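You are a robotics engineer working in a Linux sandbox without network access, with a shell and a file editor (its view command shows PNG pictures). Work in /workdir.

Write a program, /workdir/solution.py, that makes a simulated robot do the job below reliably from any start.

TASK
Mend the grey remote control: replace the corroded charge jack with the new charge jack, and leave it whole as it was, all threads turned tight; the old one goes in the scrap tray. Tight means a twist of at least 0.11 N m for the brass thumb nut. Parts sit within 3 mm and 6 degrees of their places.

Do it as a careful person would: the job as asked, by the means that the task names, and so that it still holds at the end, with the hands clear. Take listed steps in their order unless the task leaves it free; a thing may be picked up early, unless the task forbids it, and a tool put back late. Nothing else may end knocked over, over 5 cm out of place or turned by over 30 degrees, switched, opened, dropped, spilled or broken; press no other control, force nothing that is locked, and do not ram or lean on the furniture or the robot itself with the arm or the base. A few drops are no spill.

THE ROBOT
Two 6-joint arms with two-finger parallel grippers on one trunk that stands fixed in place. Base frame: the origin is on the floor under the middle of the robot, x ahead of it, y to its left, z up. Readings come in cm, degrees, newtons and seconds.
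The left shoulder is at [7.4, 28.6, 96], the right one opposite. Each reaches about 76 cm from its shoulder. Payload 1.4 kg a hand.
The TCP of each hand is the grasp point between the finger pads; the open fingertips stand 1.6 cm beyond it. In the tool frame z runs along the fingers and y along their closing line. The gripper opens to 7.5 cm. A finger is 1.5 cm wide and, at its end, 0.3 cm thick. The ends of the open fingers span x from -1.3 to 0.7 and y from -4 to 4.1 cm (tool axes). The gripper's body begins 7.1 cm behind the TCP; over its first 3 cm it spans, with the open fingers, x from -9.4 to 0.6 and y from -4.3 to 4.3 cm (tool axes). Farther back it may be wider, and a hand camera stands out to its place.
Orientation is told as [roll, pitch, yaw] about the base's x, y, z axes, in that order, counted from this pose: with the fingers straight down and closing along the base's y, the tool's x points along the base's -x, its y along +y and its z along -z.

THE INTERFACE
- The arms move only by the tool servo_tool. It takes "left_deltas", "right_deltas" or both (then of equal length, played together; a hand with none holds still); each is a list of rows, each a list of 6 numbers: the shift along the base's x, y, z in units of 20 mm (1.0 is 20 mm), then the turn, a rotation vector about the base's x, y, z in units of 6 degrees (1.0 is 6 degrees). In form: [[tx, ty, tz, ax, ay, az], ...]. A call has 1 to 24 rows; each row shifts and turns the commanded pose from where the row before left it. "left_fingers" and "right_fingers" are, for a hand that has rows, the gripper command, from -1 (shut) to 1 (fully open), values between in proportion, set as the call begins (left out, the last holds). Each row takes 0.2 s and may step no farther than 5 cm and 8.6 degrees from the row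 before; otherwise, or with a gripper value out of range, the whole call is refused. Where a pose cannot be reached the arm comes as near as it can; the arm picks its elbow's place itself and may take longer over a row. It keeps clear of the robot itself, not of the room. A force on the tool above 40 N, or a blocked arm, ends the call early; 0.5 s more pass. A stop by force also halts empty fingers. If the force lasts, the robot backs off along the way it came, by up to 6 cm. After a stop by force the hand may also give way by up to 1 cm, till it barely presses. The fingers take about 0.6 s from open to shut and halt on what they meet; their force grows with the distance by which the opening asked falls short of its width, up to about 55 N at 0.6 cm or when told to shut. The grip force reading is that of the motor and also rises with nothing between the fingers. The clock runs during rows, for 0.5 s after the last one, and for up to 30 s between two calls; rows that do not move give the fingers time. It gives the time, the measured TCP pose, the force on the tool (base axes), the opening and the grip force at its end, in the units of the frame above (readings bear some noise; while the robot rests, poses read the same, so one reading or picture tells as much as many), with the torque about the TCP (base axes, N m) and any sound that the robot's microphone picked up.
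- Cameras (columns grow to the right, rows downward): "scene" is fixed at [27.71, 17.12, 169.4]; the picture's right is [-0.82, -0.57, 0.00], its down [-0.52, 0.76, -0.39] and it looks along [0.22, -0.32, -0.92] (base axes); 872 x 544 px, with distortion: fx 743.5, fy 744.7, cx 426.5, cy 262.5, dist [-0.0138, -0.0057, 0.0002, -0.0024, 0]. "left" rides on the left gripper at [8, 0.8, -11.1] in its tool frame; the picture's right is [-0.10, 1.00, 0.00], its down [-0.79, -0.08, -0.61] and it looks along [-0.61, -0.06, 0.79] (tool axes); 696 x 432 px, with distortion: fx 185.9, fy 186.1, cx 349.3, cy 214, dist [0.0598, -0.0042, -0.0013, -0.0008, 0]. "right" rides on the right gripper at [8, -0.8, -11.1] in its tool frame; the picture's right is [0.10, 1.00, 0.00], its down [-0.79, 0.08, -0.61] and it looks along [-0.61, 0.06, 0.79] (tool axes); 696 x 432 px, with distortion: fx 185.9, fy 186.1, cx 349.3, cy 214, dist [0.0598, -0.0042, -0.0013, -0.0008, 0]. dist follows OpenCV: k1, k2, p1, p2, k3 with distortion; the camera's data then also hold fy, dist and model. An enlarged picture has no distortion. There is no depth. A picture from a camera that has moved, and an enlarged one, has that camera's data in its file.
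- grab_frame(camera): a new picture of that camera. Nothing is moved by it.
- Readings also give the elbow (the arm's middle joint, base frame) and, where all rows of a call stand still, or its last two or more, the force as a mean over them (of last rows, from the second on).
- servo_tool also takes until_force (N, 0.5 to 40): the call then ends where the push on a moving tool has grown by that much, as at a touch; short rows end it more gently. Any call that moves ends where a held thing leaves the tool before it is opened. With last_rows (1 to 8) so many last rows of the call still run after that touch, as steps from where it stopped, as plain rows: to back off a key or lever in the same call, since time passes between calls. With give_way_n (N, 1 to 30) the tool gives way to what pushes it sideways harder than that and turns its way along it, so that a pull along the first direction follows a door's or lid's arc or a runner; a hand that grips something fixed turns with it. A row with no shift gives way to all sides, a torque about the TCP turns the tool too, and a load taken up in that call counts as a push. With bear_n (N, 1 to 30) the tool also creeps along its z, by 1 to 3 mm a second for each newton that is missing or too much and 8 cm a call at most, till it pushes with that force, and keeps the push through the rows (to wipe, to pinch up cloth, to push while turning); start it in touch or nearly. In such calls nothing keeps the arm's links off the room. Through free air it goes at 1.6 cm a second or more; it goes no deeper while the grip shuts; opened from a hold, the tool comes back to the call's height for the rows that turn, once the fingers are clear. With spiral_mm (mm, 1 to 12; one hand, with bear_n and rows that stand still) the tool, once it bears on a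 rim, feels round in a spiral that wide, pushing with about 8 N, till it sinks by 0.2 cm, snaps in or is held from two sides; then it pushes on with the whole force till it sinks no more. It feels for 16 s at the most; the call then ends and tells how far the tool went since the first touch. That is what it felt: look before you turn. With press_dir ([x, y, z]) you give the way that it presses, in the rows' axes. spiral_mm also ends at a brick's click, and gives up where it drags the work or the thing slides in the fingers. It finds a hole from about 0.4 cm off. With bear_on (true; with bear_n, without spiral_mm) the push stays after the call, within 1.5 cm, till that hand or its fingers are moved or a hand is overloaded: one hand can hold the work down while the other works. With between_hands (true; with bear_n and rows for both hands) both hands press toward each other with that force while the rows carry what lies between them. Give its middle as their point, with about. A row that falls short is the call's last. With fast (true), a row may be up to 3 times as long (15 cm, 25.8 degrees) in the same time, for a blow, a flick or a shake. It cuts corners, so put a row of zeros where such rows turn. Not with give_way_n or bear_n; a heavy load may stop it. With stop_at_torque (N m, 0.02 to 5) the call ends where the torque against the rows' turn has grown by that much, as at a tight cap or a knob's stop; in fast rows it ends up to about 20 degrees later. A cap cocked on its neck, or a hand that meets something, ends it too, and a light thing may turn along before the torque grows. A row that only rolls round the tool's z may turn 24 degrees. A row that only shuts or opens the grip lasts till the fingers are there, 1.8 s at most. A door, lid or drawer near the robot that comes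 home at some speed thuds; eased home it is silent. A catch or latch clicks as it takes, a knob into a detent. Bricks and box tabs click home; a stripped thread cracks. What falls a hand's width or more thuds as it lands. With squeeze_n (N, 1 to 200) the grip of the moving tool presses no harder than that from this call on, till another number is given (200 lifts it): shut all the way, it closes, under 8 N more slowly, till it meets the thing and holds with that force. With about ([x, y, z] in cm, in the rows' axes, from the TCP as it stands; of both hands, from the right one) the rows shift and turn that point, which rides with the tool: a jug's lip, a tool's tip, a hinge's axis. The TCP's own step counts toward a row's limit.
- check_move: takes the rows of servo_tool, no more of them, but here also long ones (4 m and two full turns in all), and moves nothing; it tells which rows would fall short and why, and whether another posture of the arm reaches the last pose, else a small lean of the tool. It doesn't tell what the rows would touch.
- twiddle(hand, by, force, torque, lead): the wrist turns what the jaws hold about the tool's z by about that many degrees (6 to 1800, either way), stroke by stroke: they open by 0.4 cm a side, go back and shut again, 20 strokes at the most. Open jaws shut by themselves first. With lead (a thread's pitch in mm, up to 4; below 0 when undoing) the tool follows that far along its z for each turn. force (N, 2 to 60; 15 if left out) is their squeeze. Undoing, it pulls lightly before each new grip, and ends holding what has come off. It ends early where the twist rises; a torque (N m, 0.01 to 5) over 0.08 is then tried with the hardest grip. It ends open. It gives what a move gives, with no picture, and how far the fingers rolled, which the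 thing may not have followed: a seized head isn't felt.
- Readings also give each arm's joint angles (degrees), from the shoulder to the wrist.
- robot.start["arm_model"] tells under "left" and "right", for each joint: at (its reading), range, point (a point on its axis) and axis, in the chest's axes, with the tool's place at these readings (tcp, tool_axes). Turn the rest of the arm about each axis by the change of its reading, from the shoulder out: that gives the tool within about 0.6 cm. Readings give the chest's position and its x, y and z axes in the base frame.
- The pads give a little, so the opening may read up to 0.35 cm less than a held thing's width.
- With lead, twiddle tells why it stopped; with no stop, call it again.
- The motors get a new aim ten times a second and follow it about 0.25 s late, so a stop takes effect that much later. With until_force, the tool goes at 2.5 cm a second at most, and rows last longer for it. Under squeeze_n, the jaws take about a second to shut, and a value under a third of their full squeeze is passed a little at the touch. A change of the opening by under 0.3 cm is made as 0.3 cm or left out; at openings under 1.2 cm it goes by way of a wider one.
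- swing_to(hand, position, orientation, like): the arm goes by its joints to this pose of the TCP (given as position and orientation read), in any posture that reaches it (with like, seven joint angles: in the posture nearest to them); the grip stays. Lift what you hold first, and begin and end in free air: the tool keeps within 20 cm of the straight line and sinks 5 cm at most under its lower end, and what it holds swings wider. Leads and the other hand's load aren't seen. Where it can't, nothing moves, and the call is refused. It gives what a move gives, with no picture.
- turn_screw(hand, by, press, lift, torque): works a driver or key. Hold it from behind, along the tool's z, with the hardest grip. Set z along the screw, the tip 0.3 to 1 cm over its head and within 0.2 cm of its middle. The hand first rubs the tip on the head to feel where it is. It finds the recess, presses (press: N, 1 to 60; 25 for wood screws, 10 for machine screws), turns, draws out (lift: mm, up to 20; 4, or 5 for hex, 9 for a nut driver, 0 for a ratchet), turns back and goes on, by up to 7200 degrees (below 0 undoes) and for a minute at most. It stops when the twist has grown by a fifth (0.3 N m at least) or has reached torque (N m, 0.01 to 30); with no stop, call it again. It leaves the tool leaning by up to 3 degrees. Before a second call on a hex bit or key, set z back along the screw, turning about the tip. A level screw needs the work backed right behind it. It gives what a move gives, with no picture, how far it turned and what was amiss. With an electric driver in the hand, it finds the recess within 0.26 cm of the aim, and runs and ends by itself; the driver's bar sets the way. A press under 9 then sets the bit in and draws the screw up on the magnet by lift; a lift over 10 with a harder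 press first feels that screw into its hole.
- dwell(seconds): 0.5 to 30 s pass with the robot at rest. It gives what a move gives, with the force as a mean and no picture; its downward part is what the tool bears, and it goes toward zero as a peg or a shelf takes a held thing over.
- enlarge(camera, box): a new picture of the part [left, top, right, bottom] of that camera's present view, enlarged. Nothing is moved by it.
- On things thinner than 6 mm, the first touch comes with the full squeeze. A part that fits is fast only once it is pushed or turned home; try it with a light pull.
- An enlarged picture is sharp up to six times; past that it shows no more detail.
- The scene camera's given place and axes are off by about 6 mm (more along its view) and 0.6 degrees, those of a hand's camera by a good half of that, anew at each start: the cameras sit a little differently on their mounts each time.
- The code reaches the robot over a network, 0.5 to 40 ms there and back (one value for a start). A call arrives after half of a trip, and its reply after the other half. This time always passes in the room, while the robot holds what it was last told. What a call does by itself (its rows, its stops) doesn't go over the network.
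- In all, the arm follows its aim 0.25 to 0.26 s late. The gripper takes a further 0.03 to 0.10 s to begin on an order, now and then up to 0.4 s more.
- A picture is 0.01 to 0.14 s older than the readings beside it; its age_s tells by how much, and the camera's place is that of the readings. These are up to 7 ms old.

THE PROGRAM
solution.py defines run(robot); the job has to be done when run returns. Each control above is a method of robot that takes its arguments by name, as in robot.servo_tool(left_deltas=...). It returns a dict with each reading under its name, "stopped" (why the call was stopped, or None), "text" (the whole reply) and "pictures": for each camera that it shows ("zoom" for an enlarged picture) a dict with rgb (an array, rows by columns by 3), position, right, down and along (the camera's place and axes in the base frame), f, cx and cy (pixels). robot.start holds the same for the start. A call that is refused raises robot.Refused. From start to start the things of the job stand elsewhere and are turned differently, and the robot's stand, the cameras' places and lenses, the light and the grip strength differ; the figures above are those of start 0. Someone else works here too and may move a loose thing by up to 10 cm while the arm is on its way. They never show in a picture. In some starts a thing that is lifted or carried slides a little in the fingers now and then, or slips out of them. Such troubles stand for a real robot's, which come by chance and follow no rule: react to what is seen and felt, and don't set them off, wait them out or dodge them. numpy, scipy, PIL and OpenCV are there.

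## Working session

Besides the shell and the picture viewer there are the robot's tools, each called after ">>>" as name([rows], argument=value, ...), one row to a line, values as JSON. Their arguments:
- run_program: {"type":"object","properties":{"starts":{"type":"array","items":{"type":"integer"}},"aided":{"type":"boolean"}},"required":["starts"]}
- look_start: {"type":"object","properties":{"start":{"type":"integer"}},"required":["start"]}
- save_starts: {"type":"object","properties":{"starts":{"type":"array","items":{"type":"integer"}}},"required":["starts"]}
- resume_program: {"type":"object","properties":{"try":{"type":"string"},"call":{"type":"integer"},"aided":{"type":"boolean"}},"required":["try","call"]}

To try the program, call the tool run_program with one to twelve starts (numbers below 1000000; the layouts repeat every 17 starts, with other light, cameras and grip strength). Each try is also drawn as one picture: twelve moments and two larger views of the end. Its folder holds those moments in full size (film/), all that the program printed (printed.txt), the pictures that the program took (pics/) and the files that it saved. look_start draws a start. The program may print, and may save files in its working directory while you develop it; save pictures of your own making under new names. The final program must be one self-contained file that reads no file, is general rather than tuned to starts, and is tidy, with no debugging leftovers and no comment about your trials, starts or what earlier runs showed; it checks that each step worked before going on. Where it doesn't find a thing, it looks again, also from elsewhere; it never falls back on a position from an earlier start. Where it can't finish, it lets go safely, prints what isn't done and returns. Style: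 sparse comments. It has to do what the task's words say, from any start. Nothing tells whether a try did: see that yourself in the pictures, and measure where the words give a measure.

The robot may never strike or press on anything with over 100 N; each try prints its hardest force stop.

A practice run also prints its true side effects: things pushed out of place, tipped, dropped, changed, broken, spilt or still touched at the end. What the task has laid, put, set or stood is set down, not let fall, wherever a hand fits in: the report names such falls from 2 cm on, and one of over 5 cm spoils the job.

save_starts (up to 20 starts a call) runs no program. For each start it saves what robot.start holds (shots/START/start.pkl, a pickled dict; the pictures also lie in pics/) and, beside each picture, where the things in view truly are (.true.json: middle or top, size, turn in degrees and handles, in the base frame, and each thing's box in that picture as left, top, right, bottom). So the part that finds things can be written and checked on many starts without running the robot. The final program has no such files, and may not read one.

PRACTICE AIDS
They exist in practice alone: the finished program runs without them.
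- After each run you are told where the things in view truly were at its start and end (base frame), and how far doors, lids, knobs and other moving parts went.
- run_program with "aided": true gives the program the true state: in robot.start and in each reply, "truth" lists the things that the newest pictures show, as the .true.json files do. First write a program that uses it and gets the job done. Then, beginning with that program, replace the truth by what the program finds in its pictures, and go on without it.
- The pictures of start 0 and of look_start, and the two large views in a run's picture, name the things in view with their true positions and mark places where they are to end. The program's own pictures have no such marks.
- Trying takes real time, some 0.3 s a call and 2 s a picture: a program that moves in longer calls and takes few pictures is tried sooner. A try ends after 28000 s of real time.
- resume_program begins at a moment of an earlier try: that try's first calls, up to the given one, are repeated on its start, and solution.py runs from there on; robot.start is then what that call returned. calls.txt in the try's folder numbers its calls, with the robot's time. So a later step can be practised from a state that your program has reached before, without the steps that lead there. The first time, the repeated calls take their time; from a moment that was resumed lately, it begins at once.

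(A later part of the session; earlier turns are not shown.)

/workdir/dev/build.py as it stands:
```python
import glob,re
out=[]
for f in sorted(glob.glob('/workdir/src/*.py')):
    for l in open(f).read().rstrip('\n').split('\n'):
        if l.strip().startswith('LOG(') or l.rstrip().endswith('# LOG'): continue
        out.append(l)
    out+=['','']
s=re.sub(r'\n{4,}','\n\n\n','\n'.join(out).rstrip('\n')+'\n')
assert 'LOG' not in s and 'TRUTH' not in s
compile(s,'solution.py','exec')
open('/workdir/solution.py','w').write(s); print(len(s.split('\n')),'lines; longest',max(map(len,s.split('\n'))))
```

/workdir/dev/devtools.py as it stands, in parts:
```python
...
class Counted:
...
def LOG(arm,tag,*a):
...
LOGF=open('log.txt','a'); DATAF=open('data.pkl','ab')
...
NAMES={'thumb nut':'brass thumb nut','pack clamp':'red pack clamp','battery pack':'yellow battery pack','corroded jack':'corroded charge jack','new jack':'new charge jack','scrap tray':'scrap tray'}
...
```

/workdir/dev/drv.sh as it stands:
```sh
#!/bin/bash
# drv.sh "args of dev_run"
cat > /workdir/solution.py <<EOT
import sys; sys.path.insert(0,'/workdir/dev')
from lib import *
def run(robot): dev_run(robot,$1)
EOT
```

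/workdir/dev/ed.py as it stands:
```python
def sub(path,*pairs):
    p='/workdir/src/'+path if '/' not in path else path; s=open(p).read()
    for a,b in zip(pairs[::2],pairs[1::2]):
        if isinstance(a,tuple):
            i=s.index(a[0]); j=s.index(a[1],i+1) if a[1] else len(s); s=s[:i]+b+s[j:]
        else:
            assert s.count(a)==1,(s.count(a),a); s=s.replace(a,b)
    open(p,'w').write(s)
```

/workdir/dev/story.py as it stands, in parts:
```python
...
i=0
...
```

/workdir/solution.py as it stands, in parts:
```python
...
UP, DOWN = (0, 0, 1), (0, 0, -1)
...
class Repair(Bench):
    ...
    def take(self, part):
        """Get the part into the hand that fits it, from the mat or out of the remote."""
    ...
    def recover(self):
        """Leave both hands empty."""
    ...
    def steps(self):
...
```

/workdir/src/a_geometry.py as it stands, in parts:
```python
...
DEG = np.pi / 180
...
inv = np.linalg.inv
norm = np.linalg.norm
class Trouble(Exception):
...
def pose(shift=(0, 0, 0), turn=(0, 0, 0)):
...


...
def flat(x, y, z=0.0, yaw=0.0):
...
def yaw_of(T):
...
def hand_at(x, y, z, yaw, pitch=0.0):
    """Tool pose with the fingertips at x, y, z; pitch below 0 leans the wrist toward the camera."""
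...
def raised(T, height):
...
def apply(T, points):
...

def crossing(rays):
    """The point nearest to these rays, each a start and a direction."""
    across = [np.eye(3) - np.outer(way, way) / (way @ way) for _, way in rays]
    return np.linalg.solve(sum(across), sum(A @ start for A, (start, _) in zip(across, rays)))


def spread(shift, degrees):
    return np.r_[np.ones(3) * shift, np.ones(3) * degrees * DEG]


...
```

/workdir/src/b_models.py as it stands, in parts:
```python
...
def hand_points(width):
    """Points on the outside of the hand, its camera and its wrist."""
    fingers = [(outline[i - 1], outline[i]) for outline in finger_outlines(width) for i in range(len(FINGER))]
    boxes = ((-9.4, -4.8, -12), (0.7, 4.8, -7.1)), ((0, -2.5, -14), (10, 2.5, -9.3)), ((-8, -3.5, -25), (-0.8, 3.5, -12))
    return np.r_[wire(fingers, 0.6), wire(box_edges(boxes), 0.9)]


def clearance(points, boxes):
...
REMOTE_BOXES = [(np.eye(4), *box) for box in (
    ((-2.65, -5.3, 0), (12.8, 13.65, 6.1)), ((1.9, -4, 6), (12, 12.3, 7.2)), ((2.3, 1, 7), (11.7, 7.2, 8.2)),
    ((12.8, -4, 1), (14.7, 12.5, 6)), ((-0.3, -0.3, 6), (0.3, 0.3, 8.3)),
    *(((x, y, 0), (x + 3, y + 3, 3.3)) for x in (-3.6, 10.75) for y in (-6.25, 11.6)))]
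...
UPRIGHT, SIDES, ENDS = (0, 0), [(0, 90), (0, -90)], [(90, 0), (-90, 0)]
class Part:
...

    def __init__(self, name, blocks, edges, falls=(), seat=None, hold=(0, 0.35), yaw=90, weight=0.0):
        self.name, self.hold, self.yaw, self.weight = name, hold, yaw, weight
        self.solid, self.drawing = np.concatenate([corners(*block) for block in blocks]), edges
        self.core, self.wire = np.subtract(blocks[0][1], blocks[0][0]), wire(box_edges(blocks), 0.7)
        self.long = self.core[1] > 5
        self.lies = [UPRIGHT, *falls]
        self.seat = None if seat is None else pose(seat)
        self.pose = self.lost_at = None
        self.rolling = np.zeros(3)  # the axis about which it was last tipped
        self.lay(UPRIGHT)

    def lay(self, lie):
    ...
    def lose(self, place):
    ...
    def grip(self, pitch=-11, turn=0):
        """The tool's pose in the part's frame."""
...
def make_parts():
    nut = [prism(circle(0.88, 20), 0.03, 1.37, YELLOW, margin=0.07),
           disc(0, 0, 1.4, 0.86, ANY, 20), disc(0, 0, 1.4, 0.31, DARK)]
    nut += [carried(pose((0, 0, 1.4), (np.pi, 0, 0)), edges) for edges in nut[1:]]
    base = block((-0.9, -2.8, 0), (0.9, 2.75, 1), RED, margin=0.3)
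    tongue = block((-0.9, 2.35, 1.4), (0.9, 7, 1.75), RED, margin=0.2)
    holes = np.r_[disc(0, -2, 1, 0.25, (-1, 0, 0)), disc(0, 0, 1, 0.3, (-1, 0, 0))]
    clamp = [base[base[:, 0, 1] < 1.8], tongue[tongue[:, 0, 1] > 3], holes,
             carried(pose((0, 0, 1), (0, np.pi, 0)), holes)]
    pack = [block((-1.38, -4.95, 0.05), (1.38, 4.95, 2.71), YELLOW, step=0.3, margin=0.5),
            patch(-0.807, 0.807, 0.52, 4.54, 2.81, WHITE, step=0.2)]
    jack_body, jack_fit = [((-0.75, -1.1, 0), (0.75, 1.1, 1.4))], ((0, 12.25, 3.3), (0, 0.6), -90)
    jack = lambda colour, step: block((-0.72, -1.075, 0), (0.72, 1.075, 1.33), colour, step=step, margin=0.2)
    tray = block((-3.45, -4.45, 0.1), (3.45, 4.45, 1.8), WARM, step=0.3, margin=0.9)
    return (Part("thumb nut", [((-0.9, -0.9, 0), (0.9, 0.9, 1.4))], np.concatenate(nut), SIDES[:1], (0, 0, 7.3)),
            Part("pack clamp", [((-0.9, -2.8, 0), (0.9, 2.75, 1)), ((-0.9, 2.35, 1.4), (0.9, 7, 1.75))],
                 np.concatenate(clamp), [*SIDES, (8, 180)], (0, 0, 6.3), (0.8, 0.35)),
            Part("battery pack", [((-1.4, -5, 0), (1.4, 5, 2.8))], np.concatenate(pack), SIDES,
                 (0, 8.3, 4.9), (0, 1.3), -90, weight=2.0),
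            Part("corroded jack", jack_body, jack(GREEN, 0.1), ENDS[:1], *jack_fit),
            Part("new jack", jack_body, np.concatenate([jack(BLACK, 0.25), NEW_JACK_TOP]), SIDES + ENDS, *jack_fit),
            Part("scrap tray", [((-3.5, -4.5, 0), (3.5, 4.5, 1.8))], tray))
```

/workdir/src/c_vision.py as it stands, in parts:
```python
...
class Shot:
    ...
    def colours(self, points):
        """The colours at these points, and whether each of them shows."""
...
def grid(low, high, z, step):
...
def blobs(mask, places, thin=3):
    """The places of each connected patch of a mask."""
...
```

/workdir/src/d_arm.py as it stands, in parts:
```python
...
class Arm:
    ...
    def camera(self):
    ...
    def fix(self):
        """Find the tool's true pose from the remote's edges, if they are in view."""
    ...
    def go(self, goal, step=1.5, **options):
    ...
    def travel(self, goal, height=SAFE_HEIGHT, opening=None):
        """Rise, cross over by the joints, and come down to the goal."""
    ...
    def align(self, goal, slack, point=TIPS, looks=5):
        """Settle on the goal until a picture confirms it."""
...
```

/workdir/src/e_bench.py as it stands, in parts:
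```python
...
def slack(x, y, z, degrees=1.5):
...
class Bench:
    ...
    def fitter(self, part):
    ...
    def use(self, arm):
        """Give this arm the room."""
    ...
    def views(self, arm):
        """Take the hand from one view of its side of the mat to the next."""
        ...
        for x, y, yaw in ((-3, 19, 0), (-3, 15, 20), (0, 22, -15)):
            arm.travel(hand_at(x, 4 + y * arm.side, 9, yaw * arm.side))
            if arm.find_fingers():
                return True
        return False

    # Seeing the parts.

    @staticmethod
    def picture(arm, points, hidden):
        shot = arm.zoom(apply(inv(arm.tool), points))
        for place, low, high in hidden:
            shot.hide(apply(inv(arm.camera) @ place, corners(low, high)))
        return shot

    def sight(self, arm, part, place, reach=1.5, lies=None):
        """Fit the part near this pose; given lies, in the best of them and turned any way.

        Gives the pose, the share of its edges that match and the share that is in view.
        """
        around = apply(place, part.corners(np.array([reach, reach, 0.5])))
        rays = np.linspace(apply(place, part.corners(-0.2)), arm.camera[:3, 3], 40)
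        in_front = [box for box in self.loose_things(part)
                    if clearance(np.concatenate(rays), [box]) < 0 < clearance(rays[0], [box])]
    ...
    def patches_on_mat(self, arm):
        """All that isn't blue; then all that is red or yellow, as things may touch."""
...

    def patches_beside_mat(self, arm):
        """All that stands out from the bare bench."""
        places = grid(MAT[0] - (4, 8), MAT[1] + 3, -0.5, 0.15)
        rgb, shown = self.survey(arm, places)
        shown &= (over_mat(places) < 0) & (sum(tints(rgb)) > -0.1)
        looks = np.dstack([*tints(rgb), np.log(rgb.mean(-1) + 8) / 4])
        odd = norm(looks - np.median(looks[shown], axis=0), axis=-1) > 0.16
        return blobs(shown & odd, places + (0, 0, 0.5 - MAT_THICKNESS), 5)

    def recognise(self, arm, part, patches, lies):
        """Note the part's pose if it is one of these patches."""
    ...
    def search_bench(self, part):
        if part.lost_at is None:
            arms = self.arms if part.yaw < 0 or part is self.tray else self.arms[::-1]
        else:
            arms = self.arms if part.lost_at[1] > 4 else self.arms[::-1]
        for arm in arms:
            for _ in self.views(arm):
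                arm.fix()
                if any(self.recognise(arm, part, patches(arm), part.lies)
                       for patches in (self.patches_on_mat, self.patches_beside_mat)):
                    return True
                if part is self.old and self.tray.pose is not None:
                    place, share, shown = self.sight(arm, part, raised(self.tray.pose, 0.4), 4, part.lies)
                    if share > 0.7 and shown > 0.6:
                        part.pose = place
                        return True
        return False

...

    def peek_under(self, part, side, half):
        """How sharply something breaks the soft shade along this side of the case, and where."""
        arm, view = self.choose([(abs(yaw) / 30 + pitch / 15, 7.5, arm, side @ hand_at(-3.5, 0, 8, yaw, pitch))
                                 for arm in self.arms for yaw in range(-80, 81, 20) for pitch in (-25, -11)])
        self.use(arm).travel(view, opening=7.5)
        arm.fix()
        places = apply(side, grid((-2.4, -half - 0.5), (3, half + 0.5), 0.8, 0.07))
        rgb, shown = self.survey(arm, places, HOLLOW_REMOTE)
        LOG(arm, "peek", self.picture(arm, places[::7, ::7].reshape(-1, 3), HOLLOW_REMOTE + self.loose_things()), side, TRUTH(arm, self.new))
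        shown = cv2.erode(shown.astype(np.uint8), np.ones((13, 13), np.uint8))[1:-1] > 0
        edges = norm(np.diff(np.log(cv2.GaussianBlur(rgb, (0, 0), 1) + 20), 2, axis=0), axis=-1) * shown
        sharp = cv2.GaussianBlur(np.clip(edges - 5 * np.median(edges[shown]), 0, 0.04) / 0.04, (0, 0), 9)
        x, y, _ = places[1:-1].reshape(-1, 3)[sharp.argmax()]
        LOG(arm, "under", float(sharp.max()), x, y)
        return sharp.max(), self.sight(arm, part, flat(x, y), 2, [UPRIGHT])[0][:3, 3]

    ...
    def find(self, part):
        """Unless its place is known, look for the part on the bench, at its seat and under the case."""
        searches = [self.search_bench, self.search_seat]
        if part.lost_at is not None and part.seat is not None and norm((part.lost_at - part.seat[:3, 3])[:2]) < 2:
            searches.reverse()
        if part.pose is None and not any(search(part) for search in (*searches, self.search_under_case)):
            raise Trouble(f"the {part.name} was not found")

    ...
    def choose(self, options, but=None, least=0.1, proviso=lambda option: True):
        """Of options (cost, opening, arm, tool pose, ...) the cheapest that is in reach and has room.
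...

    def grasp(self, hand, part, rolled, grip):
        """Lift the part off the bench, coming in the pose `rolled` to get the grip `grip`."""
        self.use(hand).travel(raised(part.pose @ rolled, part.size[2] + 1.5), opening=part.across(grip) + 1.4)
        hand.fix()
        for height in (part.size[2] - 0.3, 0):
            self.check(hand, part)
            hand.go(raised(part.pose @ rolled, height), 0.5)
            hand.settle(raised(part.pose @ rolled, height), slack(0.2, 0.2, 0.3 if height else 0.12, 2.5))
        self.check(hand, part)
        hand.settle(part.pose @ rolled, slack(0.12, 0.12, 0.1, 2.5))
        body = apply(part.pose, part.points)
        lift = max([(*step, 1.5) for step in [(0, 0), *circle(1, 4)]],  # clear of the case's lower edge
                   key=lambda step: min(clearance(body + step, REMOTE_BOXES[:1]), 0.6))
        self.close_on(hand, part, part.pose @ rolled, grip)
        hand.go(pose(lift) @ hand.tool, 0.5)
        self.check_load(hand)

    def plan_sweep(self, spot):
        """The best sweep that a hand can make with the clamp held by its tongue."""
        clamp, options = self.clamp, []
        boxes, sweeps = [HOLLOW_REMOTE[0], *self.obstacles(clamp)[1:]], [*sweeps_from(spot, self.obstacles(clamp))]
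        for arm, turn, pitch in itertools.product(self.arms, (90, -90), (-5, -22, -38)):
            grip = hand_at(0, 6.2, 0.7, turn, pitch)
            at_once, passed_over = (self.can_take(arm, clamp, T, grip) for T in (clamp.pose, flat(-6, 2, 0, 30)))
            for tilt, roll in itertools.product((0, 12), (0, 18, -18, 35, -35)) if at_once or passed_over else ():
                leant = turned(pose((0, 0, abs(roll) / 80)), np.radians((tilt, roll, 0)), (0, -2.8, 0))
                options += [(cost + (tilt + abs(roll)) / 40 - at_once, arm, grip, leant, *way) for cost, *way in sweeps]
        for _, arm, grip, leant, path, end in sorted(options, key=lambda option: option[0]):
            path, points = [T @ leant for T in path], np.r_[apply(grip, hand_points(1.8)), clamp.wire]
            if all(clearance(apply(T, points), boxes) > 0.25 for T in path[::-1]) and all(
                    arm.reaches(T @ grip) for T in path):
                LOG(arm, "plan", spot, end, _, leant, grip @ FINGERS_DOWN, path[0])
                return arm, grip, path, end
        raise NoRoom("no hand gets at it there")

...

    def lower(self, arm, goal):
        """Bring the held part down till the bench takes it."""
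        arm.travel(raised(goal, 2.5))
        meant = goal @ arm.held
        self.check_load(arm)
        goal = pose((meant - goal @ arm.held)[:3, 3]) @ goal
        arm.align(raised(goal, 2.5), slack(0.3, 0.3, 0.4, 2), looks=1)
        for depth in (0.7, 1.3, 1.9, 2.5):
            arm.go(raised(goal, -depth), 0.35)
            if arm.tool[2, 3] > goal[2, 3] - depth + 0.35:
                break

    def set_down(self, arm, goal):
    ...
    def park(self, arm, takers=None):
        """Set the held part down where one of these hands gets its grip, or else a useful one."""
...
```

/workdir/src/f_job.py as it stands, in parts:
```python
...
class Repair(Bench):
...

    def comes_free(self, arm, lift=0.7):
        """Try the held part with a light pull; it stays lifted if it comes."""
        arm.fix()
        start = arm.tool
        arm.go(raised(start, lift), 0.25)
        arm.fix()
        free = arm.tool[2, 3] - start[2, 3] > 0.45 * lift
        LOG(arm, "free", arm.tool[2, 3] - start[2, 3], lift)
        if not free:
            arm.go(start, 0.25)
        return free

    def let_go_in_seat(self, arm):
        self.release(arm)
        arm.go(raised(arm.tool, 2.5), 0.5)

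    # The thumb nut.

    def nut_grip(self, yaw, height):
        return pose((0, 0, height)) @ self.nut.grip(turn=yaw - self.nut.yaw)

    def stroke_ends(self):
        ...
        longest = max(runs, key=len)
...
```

```bash
cd /workdir && cat dev/lib.py dev/devtools.py; python dev/story.py 084_start721 195 300 | head -60
```

```text
import glob
for _f in sorted(glob.glob('/workdir/src/*.py'))+['/workdir/dev/devtools.py']:
    exec(compile(open(_f).read(),_f,'exec'))
# development-only helpers, exec'd after the src files
import pickle, time
np.set_printoptions(precision=2, suppress=True, linewidth=220)
class Counted:
    def __init__(s,robot,n=0): s.r=robot; s.n=n; s.start=robot.start; s.Refused=robot.Refused; s.truth={}; s.see(robot.start)
    def see(s,r):
        for t in r.get('truth') or []:
            if 'centre' in t: s.truth[t['name']]=t
    def __getattr__(s,k):
        f=getattr(s.r,k)
        def g(**kw):
            s.n+=1; r=f(**kw); s.see(r); return r
        return g
def LOG(arm,tag,*a):
    out=[]
    if tag=='DATA':
        T,J=arm.chain.forward(arm.q)
        pickle.dump(dict(n=getattr(arm.robot,'n',0),h=arm.name,a=a,q=arm.q,T=T,J=J,w=arm.width,sq=arm.squeeze,F=arm.force,M=arm.torque),DATAF); DATAF.flush(); return
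    for i,v in enumerate(a):
        if isinstance(v,Shot): keep_shot(arm,v,tag); continue
        if i==0 and isinstance(v,np.ndarray) and v.shape==(6,): v=v/spread(1,1)
        if isinstance(v,np.ndarray) and v.shape==(4,4): v=np.r_[v[:3,3],Rotation.from_matrix(v[:3,:3]).as_euler('xyz',degrees=True)]
        out.append('['+' '.join('%.2f'%x for x in v.ravel())+']' if isinstance(v,np.ndarray) else '%.2f'%v if isinstance(v,float) else str(v))
    print(getattr(arm.robot,'n',''),arm.name[0],tag,*out,file=LOGF,flush=True)
LOGF=open('log.txt','a'); DATAF=open('data.pkl','ab')
def save_state(robot,*arms,**extra):
    d=dict(arms={a.name:{k:(v.__dict__ if k in('chain','wide') else v) for k,v in a.__dict__.items() if k not in('robot','reply','load')} for a in arms},extra=extra)
    pickle.dump(d,open(f'state{robot.n}.pkl','wb')); print('state',robot.n)
def load_state(robot,path):
    d=pickle.load(open(path,'rb')); out=[]
    for n,s in d['arms'].items():
        a=Arm.__new__(Arm); a.__dict__.update(s); a.robot=robot; a.load=None
        for k,c in (('chain',Chain),('wide',Shot)): o=c.__new__(c); o.__dict__.update(s[k]); setattr(a,k,o)
        a.aim=None; a.chain.neutral=np.array([25,35,80,60,90,0])*DEG; out.append(a)
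    r=robot.dwell(seconds=0.5)
    for a in out: a.note(r)
    return (*out,d['extra'])
KEPT=[]
def keep(arm,shot,tag=''):
    KEPT.append(dict(n=arm.robot.n,tag=tag,h=arm.name,pic=dict(rgb=shot.rgb.astype(np.uint8),f=shot.f,cx=shot.centre[0],cy=shot.centre[1],free=shot.clear>0),tool=arm.tool,mount=arm.mount,w=arm.width))
    pickle.dump(KEPT,open('kept.pkl','wb'))
def snap(arm,pts,tag=''): keep(arm,arm.zoom(apply(inv(arm.tool),pts)),tag)
def brief(r): return ' | '.join(l for l in r['text'].split('\n') if not any(k in l for k in ('elbow','chest','joint angles','position','orientation')))
NAMES={'thumb nut':'brass thumb nut','pack clamp':'red pack clamp','battery pack':'yellow battery pack','corroded jack':'corroded charge jack','new jack':'new charge jack','scrap tray':'scrap tray'}
def TRUTH(arm,part):
    T=arm.robot.truth; t=T.get(NAMES[part.name]); r=T.get('grey remote control')
    if not t or not r: return ''
    W=flat(*r['centre'][:2],75.2,r['yaw']+90)@pose((-6,-4.17,0))
    P=inv(W)@flat(*t['centre'],t['yaw']+90)@pose(-part.box.mean(0))
    return 'T(%.2f %.2f %.2f y%.0f t%d)'%(*P[:3,3],yaw_of(P),t['tilt'])
def save_job(job,index):
    rb=job.robot; job.robot=None
    for a in job.arms: a.robot=None; a.reply=None
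    pickle.dump((job,index),open(f'job{rb.n}.pkl','wb'))
    job.robot=rb
    for a in job.arms: a.robot=rb
def load_job(robot,path):
    job,index=pickle.load(open(path,'rb')); job.robot=robot; r=robot.dwell(seconds=0.5)
    for a in job.arms: a.robot=robot; a.note(r); a.__dict__.setdefault('more_lag',np.zeros((2,6)))
    job.left.other,job.right.other=job.right,job.left; job.__dict__.setdefault('chosen',[])
    for p,n in zip(job.parts,make_parts()):
        lie=getattr(p,'lie',UPRIGHT); p.__dict__.update(dict(n.__dict__,pose=p.pose,lost_at=getattr(p,'lost_at',None))); p.lay(lie)
    return job,index
def dev_run(robot,resume=None,stop=99,attempts=4,skip=()):
    import traceback,os
    robot=Counted(robot,int(resume.split('job')[-1][:-4]) if resume else 0); t0=time.time()
    job,first=load_job(robot,'/workdir/runs/'+resume) if resume else (Repair(robot),0)
    out=[]
    try:
        for i,(title,step) in enumerate(job.steps()):
            if i<first or i>stop or i in skip: continue
            save_job(job,i); print('=====',i,title,robot.n,file=LOGF); out.append(f'{i}@{robot.n}')
            for k in range(attempts):
                try:
                    if k or (i==first and resume): job.recover()
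                    step(); break
                except Trouble as e: out.append(f'[{robot.n} {e}]'); print('TROUBLE',e,file=LOGF); save_job(job,i)
            else: out.append('GAVE UP'); break
    except Exception: out.append(traceback.format_exc()[-900:])
    print(*out,'real %.0fs'%(time.time()-t0))

def keep_shot(arm,s,tag):
    d=dict(jpg=cv2.imencode('.jpg',s.rgb.astype(np.uint8),[1,95,cv2.IMWRITE_JPEG_SAMPLING_FACTOR,cv2.IMWRITE_JPEG_SAMPLING_FACTOR_444])[1],clear=cv2.imencode('.png',s.clear)[1],f=s.f,centre=s.centre,tool=arm.tool,mount=arm.mount,w=arm.width,held=arm.held,tag=tag,n=arm.robot.n,h=arm.name,last=getattr(s,'last',None))
    pickle.dump(d,SHOTF); SHOTF.flush()
SHOTF=open('shots.pkl','ab')
_match=Shot.match
def _m(s,view,edges,*a,**k):
    r=_match(s,view,edges,*a,**k); s.last=dict(view=view,edges=edges.astype(np.float32) if len(edges)!=len(REMOTE_EDGES) else None,a=a,r=r,uv=s.visible(carried(view@r[0],edges))[1].astype(np.float32)); return r
Shot.match=_m
208 l choose 1.1 7.3 [-7.0 25.3 3.1 -0.0 -27.1 -90.0]
212 l STOP stopped in row 6 (left hand): the held thing left the tool; the commanded pose is now the measured one [0.8 -0.8 -1.5] 0.0
TROUBLE the left arm stopped: stopped in row 6 (left hand): the held thing left the tool; the commanded pose is now the measured one
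222 l s 0.5 8.0 4.8 y-1 0.44 1.00 (0, 0) T(0.1 8.4 5.3 y-1 t73) 
230 l R 5.0 36.4 0.1 y-180 0.55 1.00 (0, -90) T(0.1 8.4 5.3 y-1 t73) [-56, -20, -4]
265 r R 0.3 36.5 -0.7 y170 0.59 0.85 (0, -90) T(0.1 8.4 5.3 y-1 t73) [-37, -4, 7]
TROUBLE the battery pack was not found
```

View /workdir/runs/084_start721/film.png

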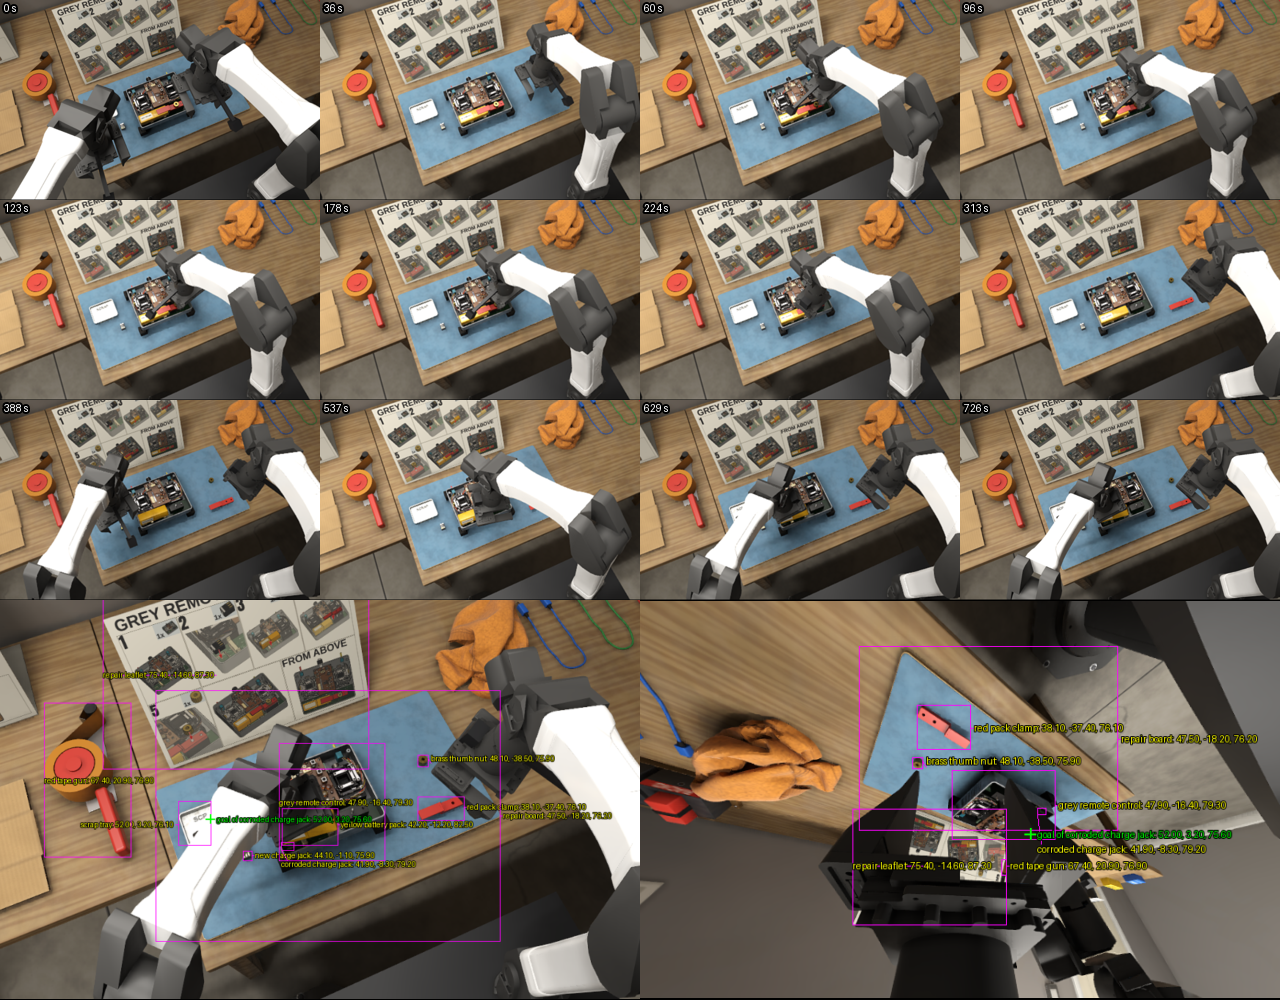

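```bash
cd /workdir && cp -r src dev/src_084 && cat > /tmp/e.py <<'EOF'
import sys; sys.path.insert(0,'/workdir/dev')
from ed import sub
sub('b_models.py',
'''hold=(0, 0.35), yaw=90, weight=0.0):
        self.name, self.hold, self.yaw, self.weight = name, hold, yaw, weight''',
'''hold=(0, 0.35), yaw=90, weight=0.0, hue=None):
        self.name, self.hold, self.yaw, self.weight, self.hue = name, hold, yaw, weight, hue''',
'''(0, 0, 6.3), (0.8, 0.35)),''','''(0, 0, 6.3), (0.8, 0.35), hue=is_red),''',
'''weight=2.0),''','''weight=2.0, hue=is_yellow),''',
'''    boxes = ((-9.4, -4.8, -12), (0.7, 4.8, -7.1)), ((0, -2.5, -14), (10, 2.5, -9.3)), ((-8, -3.5, -25), (-0.8, 3.5, -12))
''','''    boxes = [((-9.4, -4.8, -12), (0.7, 4.8, -7.1)), ((0, -2.5, -14), (10, 2.5, -9.3)),
             ((-8, -3.5, -25), (-0.8, 3.5, -12))]
''')
sub('e_bench.py',
'''    def patches_beside_mat(self, arm):
        """All that stands out from the bare bench."""''',
'''    def patches_beside_mat(self, arm, hue):
        """All that stands out from the bare bench and has this hue, if one is given."""''',
'''        return blobs(shown & odd, places''','''        return blobs(shown & odd & (hue is None or hue(rgb)), places''',
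'''                if any(self.recognise(arm, part, patches(arm), part.lies)
                       for patches in (self.patches_on_mat, self.patches_beside_mat)):
''','''                if (self.recognise(arm, part, self.patches_on_mat(arm), part.lies)
                        or self.recognise(arm, part, self.patches_beside_mat(arm, part.hue), part.lies)):
''',
'''    def peek_under(self''','''    def ends_in_view(self, arm, part):
        """From view after view: the camera's place and a point in line with each end of the long part."""
        places = grid((-9, -12), (19, 20), 6, 0.1)
        for _ in self.views(arm):
            arm.fix()
            shot = self.picture(arm, places[::7, ::7].reshape(-1, 3), [])
            rgb, shown = shot.colours(apply(inv(arm.camera), places))
            patch = max(blobs(shown & part.hue(rgb), places), key=len, default=places[0, :2])
            middle, sides, angle = cv2.minAreaRect(patch[:, :2].astype(np.float32))
            lying = flat(*middle, patch[0, 2], angle + 90 * (sides[0] > sides[1]))
            LOG(arm, "ends", lying, np.array(sides), shot, CENTRE(arm, part))
            yield arm.camera[:3, 3], apply(lying, np.outer((-0.5, 0.5), (0, max(sides), 0)))

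    def search_askew(self, part):
        """Look from both sides for a long part that lies on the remote or leans on it, and move it to the mat."""
        sightings = zip(*(self.ends_in_view(arm, part) for arm in self.arms))
        for (left, firsts), (right, seconds) in itertools.islice(sightings, 4 * part.long):
            pairings = [[crossing([(left, a - left), (right, b - right)]) for a, b in zip(firsts, seconds[::way])]
                        for way in (1, -1)]
            ends, misses = zip(*min(pairings, key=lambda pair: pair[0][1] + pair[1][1]
                                    + abs(norm(pair[0][0] - pair[1][0]) - 10.3) / 3))
            middle, (x, y, z) = np.mean(ends, 0), ends[1] - ends[0]
            LOG(self.left, "askew", *ends, middle, np.array(misses), float(norm((x, y, z))), CENTRE(self.left, part))
            if max(misses) < 1 and 8.5 < norm((x, y, z)) < 12.5 and middle[2] < 12:
                if middle[2] < 3:
                    return False
                slope = pose(turn=(np.arctan2(z, np.hypot(x, y)), 0, 0))
                self.fish_out(part, flat(*middle, np.arctan2(-x, y) / DEG) @ slope)
                return self.search_bench(part)
        return False

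    def peek_under(self''',
'''        """Unless its place is known, look for the part on the bench, at its seat and under the case."""
        searches = [self.search_bench, self.search_seat]
        if part.lost_at is not None and part.seat is not None and norm((part.lost_at - part.seat[:3, 3])[:2]) < 2:
            searches.reverse()
''','''        """Unless its place is known, look for the part on the bench, in and on the remote and under the case."""
        searches = [self.search_seat, self.search_askew]
        over_case = part.lost_at is not None and clearance([(*part.lost_at[:2], 3)], REMOTE_BOXES[:1]) < 0
        searches.insert(2 * over_case, self.search_bench)
''',
'''    def plan_sweep(self''','''    def fish_out(self, part, middle):
        """Move a long part to the mat, of which only the middle and the direction are known."""
        part.lay(UPRIGHT)
        opening, options = part.core[0] + 1.8, []
        for arm, turn, pitch, shift in itertools.product(self.arms, (90, -90), (10, 0, -11, -25, -38), (0, 1.5, -1.5)):
            tool = hand_at(*apply(middle, (0, shift, 0)), yaw_of(middle) + turn, pitch)
            lean = np.arcsin(middle[:3, 2] @ tool[:3, 0]) / DEG
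            options.append((abs(lean + 11) / 15 + abs(shift), opening, arm, raised(tool, 0.8)))
        arm, over = self.choose(options, part)
        self.use(arm).travel(raised(over, 3.5), 13, opening)
        arm.align(raised(over, 3), slack(0.2, 0.2, 0.4, 3), looks=2)
        self.touch_down(arm, over, (0, 0.5, 1, 1.5))
        arm.grip(0, squeeze_n=35)
        arm.load, arm.held = part, inv(arm.tool) @ middle @ pose(-part.box.mean(0))
        if arm.empty or not self.comes_free(arm, 1.2):
            self.let_go_in_seat(arm)
            part.lose(middle)
            raise Trouble(f"the {part.name} does not come off the remote control")
        arm.go(raised(arm.tool, 3), 0.5)
        self.park(arm)
        part.lose(part.pose)

    def plan_sweep(self''',
'''    def lower(self, arm, goal):''','''    @staticmethod
    def touch_down(arm, start, depths):
        for depth in depths:
            arm.go(raised(start, -depth), 0.35)
            if arm.tool[2, 3] > start[2, 3] - depth + 0.35:
                break

    def lower(self, arm, goal):''',
'''        for depth in (0.7, 1.3, 1.9, 2.5):
            arm.go(raised(goal, -depth), 0.35)
            if arm.tool[2, 3] > goal[2, 3] - depth + 0.35:
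                break
''','''        self.touch_down(arm, goal, (0.7, 1.3, 1.9, 2.5))
''')
sub('a_geometry.py',('def crossing','def spread'),'''def crossing(rays):
    """The point nearest to two rays, each a start and a direction, and how far they pass each other."""
    (p, u), (q, v) = rays
    s, t = np.linalg.lstsq(np.c_[u, -v], q - p, rcond=None)[0]
    return (p + s * u + q + t * v) / 2, norm(p + s * u - q - t * v)


''')
sub('/workdir/dev/devtools.py','def save_job','''def CENTRE(arm,part):
    T=arm.robot.truth; t=T.get(NAMES[part.name]); r=T.get('grey remote control')
    if not t or not r: return ''
    W=flat(*r['centre'][:2],75.2,r['yaw']+90)@pose((-6,-4.17,0))
    P=inv(W)@flat(*t['centre'],t['yaw']+90)
    return 'C(%.1f %.1f %.1f y%.0f t%d)'%(*P[:3,3],yaw_of(P),t['tilt'])
def save_job''')
EOF
python /tmp/e.py && python dev/build.py && python - <<'EOF'
import sys; sys.path.insert(0,'/workdir/dev')
import os; os.chdir('/tmp')
from lib import *
T=hand_at(0,0,0,90,-11); print(np.arcsin(T[2,0])/DEG)
EOF
cat dev/slips.py; python dev/slips.py | tail -30
```

```text
1926 lines; longest 120
-11.0
import glob,re,sys
for f in sorted(glob.glob('/workdir/runs/*/log.txt')):
    L=open(f).read().split('\n'); step=''
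    for i,l in enumerate(L):
        if l.startswith('====='): step=l[6:40]
        if ('STOP' in l and 'left the tool' in l) or ('TROUBLE' in l and 'slipped' in l):
            nxt=[m for m in L[i:i+400] if ' sight ' in m and 'T(' in m][:1]
            print(f.split('/')[3],step,'|',l[:40],'|',[x.split()[2] for x in L[i-3:i] if len(x.split())>2],'|',re.search(r'sight (\w+ \w+)',nxt[0])[1]+re.search(r'T\(.*?\)',nxt[0])[0] if nxt else '')
041_start4 1 take the thumb nut off 36 | 143 r STOP stopped in row 10 (right hand | ['go', 'park', 'anchor'] | thumb nutT(-11.30 -9.73 -1.10 y91 t90)
046_start21 6 put the battery pack back 346 | 360 l STOP stopped in row 9 (left hand): | ['go', 'load', 'anchor'] | battery packT(-3.70 27.17 -0.00 y-16 t90)
046_start3 8 screw the thumb nut tight 434 | 674 r STOP stopped in row 15 (right hand | ['fix', 'nudge', 'grip'] | thumb nutT(0.00 -0.03 7.30 y84 t0)
049_start15 drop 243 | 261 r STOP stopped in row 6 (right hand) | ['load', 'choose', 'anchor'] | new jackT(-6.10 2.67 0.00 y-91 t0)
049_start18 8 699 | 743 r STOP stopped in row 14 (right hand | ['load', 'choose', 'anchor'] | thumb nutT(0.10 -24.33 0.10 y-106 t90)
049_start2 drop 683 | 696 r STOP stopped in row 5 (right hand) | ['go', 'load', 'anchor'] | thumb nutT(8.00 -14.33 0.00 y49 t180)
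049_start5 6 451 | 512 l STOP stopped in row 7 (left hand): | ['go', 'load', 'anchor'] | battery packT(-3.20 24.77 -0.00 y141 t0)
064_start35 5 296 | 338 l STOP stopped in row 17 (left hand) | ['load', 'choose', 'anchor'] | new jackT(-2.30 28.17 0.00 y44 t0)
064_start39 5 294 | 339 l STOP stopped in row 7 (left hand): | ['anchor', 'travel', 'load'] | new jackT(-1.20 23.37 0.00 y180 t0)
064_start39 6 425 | 477 l STOP stopped in row 6 (left hand): | ['go', 'sight', 'grip'] | battery packT(-2.40 23.87 -0.00 y-179 t0)
064_start43 drop 416 | 429 l STOP stopped in row 15 (left hand) | ['go', 'load', 'anchor'] | battery packT(-4.70 22.97 -0.00 y-7 t0)
064_start43 6 456 | 601 l STOP stopped in row 10 (left hand) | ['nudge', 'nudge', 'grip'] | battery packT(-5.10 21.87 -0.00 y19 t0)
064_start46 5 283 | 384 l STOP stopped in row 7 (left hand): | ['load', 'choose', 'anchor'] | new jackT(0.90 22.07 0.00 y151 t180)
064_start46 6 789 | 841 l STOP stopped in row 5 (left hand): | ['go', 'load', 'anchor'] | battery packT(7.60 24.97 -0.00 y-19 t0)
071_start500 4 put the corroded jack in the scr | 997 r STOP stopped in row 6 (right hand) | ['go', 'load', 'anchor'] | 
082_start606 hide 256 | 283 l STOP stopped in row 18 (left hand) | ['load', 'choose', 'anchor'] | new jackT(-1.80 19.27 0.00 y149 t180)
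083_start710 3 151 | 186 l STOP stopped in row 24 (left hand) | ['travel', 'choose', 'anchor'] | battery packT(-7.20 24.07 -0.00 y-1 t0)
084_start721 3 177 | 212 l STOP stopped in row 6 (left hand): | ['anchor', 'travel', 'anchor'] | battery packT(0.10 8.37 5.30 y-1 t73)
084_start721 4 392 | 479 l STOP stopped in row 3 (left hand): | ['fix', 'nudge', 'nudge'] | 
084_start721 4 392 | 485 l STOP stopped in row 1 (left hand): | ['anchor', 'left', 'anchor'] | 
084_start721 4 392 | 529 l STOP stopped in row 4 (left hand): | ['nudge', 'nudge', 'fix'] | 
084_start725 hide 503 | 543 l STOP stopped in row 7 (left hand): | ['load', 'choose', 'anchor'] | new jackT(-1.70 22.17 0.00 y-0 t90)
084_start726 3 155 | 197 l STOP stopped in row 5 (left hand): | ['anchor', 'travel', 'anchor'] | battery packT(0.10 8.17 5.40 y3 t8)
```

```bash
cd /workdir && cat > /tmp/e.py <<'EOF'
import sys; sys.path.insert(0,'/workdir/dev')
from ed import sub
s=open('/workdir/src/f_job.py').read()
i=s.index('    def comes_free'); j=s.index('    # The thumb nut.')
chunk=s[i:j]
open('/workdir/src/f_job.py','w').write(s[:i]+s[j:])
sub('e_bench.py','    def grasp(self',chunk+'    def grasp(self')
EOF
python /tmp/e.py && python dev/build.py && dev/drv.sh "resume='084_start721/job214.pkl', stop=3"; sed -n 210,216p runs/084_start721/calls.txt | cut -c1-150
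```

```text
1926 lines; longest 120
210 364.8 s servo_tool
211 365.6 s swing_to
212 367.1 s servo_tool
213 367.8 s swing_to
214 368.6 s swing_to
215 369.3 s servo_tool
216 370.0 s servo_tool
```

>>> resume_program(try="084_start721", call=214, aided=true)

```text
start 721: the program ran to its end; ended at 462 s after 55 calls; force stops 0; side effects: none; picture: runs/085_start721/film.png
truly, at the start (base frame, cm): yellow battery pack middle [41.9, -12.1, 81.5], turned -90.0 degrees; red pack clamp middle [41.9, -18.3, 82.4], turned -90.0 degrees; new charge jack middle [44.1, -1.1, 75.9], turned 178.0 degrees; brass thumb nut middle [41.9, -20.4, 83.2], turned -90.0 degrees; scrap tray top [52.0, 3.3, 75.6], turned -90.0 degrees; grey remote control middle [47.9, -16.2, 79.4], turned -90.0 degrees; repair board middle [47.5, -18.2, 76.2], turned -90.0 degrees; scrap tray middle [52.0, 3.3, 76.1], turned -90.0 degrees
truly, at the end (base frame, cm): yellow battery pack middle [36.0, 5.2, 76.6], turned 121.0 degrees; red pack clamp middle [38.1, -37.4, 76.1], turned -90.0 degrees; new charge jack middle [44.1, -1.1, 75.9], turned 178.0 degrees; brass thumb nut middle [48.1, -38.4, 75.9], turned -13.0 degrees; corroded charge jack middle [41.8, -8.1, 79.2], turned -90.0 degrees; scrap tray top [52.0, 3.3, 75.6], turned -90.0 degrees; scrap tray middle [52.0, 3.3, 76.1], turned -90.0 degrees; grey remote control middle [47.8, -16.2, 79.4], turned -90.0 degrees; repair board middle [47.5, -18.2, 76.2], turned -90.0 degrees; repair leaflet middle [75.4, -14.6, 87.3], turned -90.0 degrees; red tape gun middle [67.4, 20.9, 76.9], turned 2.0 degrees
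truly, parts that move: brown carton right bottom flap turns from 90 (shut) to 0 (open) degrees: -0 at the start, -0 to -0 on the way, -0 at the end; brown carton back bottom flap turns from 90 (shut) to 0 (open) degrees: 0 at the start, 0 to 0 on the way, 0 at the end; brown carton front bottom flap turns from 90 (shut) to 0 (open) degrees: 0 at the start, 0 to 0 on the way, 0 at the end; brown carton back wall turns from 90 (shut) to 0 (open) degrees: 178 at the start, 178 to 178 on the way, 178 at the end; brown carton right wall turns from 90 (shut) to 0 (open) degrees: 2 at the start, 2 to 2 on the way, 2 at the end; brown carton left bottom flap turns from 90 (shut) to 0 (open) degrees: 0 at the start, 0 to 0 on the way, 0 at the end; brown carton left wall turns from 90 (shut) to 0 (open) degrees: 2 at the start, 2 to 2 on the way, 2 at the end; brown carton right top flap turns from 90 (shut) to 0 (open) degrees: -0 at the start, -0 to -0 on the way, -0 at the end
3@215 real 113s
```

```bash
cd /workdir && grep -v -E "anchor|nudge| fix " runs/085_start721/log.txt | cut -c1-170; python dev/show.py 085_start721 "tag in ('ends','load','sight')" 4 0.45
```

```text
===== 3 lift the battery pack out 215
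219 l travel [-0.32 0.07 -0.41 0.49 0.36 -0.19] 
221 l sight battery pack [0.32 8.11 5.13 -0.28 -0.07 -1.52] 0.35 1.00 T(0.10 8.37 5.30 y-1 t73) (0, 0) -40.00
223 l travel [0.41 -0.28 0.22 8.57 8.11 -0.01] 
225 l ends [0.32 7.30 6.00 0.00 0.00 177.95] [11.81 4.73] C(0.1 8.4 6.7 y-1 t73)
227 l travel [-0.17 -0.06 0.06 0.07 0.33 -0.24] 
229 r travel [0.09 0.14 -0.02 -0.01 -0.16 0.05] 
231 r ends [0.38 9.38 6.00 0.00 0.00 178.81] [12.43 4.24] C(0.1 8.4 6.7 y-1 t73)
231 l askew [-0.03 13.68 7.69] [-0.20 2.43 7.23] [-0.11 8.05 7.46] [0.12 0.23] 11.26 C(0.1 8.4 6.7 y-1 t73)
231 r choose 1.66 1.01 [-0.10 9.25 9.89 -0.00 -11.00 89.13]
234 r travel [-0.03 -0.02 0.05 -0.01 0.06 -0.37] 
238 r go [0.07 0.13 0.25 0.41 -0.42 0.22] 
239 r go [-0.05 0.05 -0.04 0.11 -0.02 0.09] 
240 r go [-0.16 -0.01 -0.09 -0.09 0.08 0.10] 
241 r go [0.06 -0.01 0.10 0.01 -0.02 -0.01] 
242 r grip 3.09 32.00 
244 r go [-0.01 0.13 0.30 0.10 -0.20 0.16] 
245 r free 0.81 1.20
246 r go [0.01 0.05 0.30 0.30 -0.49 0.01] 
246 r choose 2.68 5.33 [-5.43 24.83 2.34 -0.28 -8.65 -59.89]
249 r travel [0.05 0.05 0.01 0.12 0.18 0.30] 
250 r load [0.05 -0.14 0.93 -0.59 0.88 -1.04] 0.33 38 [-6.14 25.80 1.58 0.68 -0.52 30.81] T(-5.90 25.47 1.40 y-149 t80)
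251 r go [-0.05 -0.15 -1.58 -0.80 -0.02 -0.66] 
253 r grip 3.91 0.10 
254 r go [0.13 0.21 0.27 0.16 -0.25 0.04] 
255 r sight battery pack [-5.97 25.94 0.16 -0.54 0.20 30.95] 0.54 1.00 T(-5.80 25.57 -0.00 y-149 t90) (0, 0) 10.00
258 r travel [-0.10 -0.00 -0.08 0.03 -0.09 0.19] 
260 l travel [0.37 -0.33 0.19 8.29 7.66 0.06] 
263 l sight battery pack [-5.79 25.40 -0.00 0.05 0.03 30.93] 0.96 0.20  T(-5.80 25.57 -0.00 y-149 t90) (0, 0) 24.00
263 l sight battery pack [-5.74 25.43 -0.04 0.07 -0.04 30.97] 0.81 0.33  T(-5.80 25.57 -0.00 y-149 t90) (0, 90) 4.00
263 l sight battery pack [-5.74 25.43 -0.04 -0.08 0.04 -149.05] 0.81 0.33 T(-5.80 25.57 -0.00 y-149 t90) (0, -90) 4.00
266 l travel [0.20 -0.05 0.22 -0.28 -0.28 0.14] 
269 l sight battery pack [-5.78 25.42 -0.09 0.13 -0.40 31.09] 0.58 1.00  T(-5.80 25.57 -0.00 y-149 t90) (0, 0) 20.00
269 l sight battery pack [-5.79 25.38 -0.06 -0.24 1.03 30.99] 0.96 1.00  T(-5.80 25.57 -0.00 y-149 t90) (0, 90) 60.00
269 l sight battery pack [-5.83 25.35 -0.05 -0.27 1.03 30.99] 0.69 1.00 T(-5.80 25.57 -0.00 y-149 t90) (0, -90) 38.00
7 [221, 225, 231, 250, 255, 263, 269]
```

View /tmp/k.png

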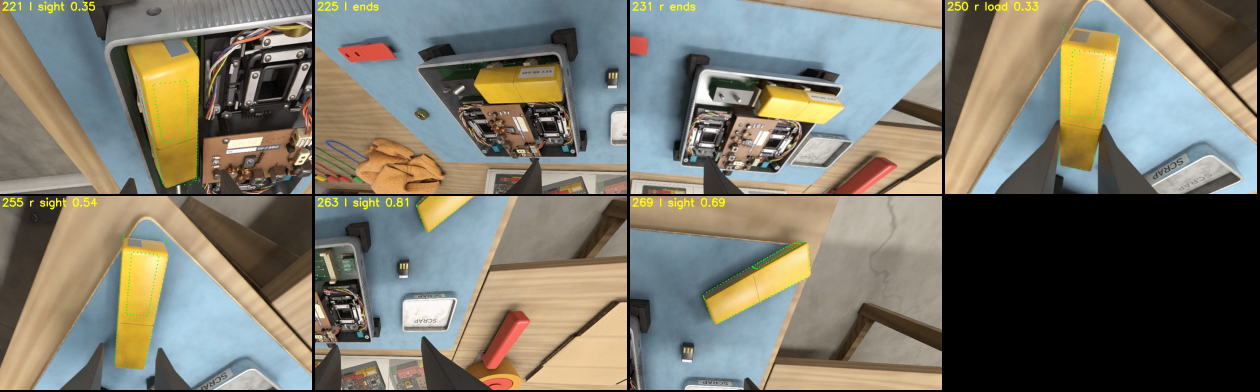

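```bash
cd /workdir && cat > /tmp/e.py <<'EOF'
import sys; sys.path.insert(0,'/workdir/dev')
from ed import sub
sub('e_bench.py','inv(arm.tool) @ middle @ pose(-part.box.mean(0))','inv(arm.tool) @ raised(middle, -0.7) @ pose(-part.box.mean(0))')
EOF
python /tmp/e.py && python dev/build.py && cat > dev/rig3.py <<'EOF'
import sys; sys.path.insert(0,'/workdir/dev')
from lib import *
import traceback
def run(robot):
    robot=Counted(robot); job=Repair(robot); out=[]; rng=np.random.default_rng(int(robot.start['left_position'][0]*100))
    def att(tag,i,f,n=6):
        save_job(job,i); print('=====',tag,robot.n,file=LOGF); out.append(f'{tag}@{robot.n}')
        for k in range(n):
            try:
                if k: job.recover()
                f(); return True
            except Trouble as e: out.append(f'[{robot.n} {str(e)[:60]}]'); print('TROUBLE',e,file=LOGF); save_job(job,i)
        out.append('GAVE UP'); return False
    def drop(part,x,y,z,yaw):
        job.take(part); arm=job.fitter(part)
        job.use(arm).travel(flat(x,y,z,yaw)@inv(arm.held))
        arm.grip(6); part.lose(arm.tool@arm.held); arm.load=None
        arm.go(raised(arm.tool,2)); robot.grab_frame(camera=arm.name); out.append(CENTRE(arm,part))
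    S=job.steps(); U=rng.uniform
    try:
        for i in range(2): assert att(i,i,S[i][1])
        for i,part,lo,hi in ((2,job.clamp,-3,0),(2,job.clamp,-8,-3),(3,job.pack,8,10),(3,job.pack,10,13),(3,job.pack,12,15),(2,job.clamp,-4,0)):
            y=U(lo,hi); d=abs(y-part.seat[1,3])
            assert att('drop',i,lambda:drop(part,U(-0.5,0.5)-U(0,0.4)*d,y,U(9,10.5),U(-3,3)*d),4)
            assert att(i,i,S[i][1],4); out.append(CENTRE(job.left,part))
    except AssertionError: pass
    except Exception: out.append(traceback.format_exc()[-700:])
    print(*out)
EOF
cp dev/rig3.py solution.py
```

```text
1926 lines; longest 120
```

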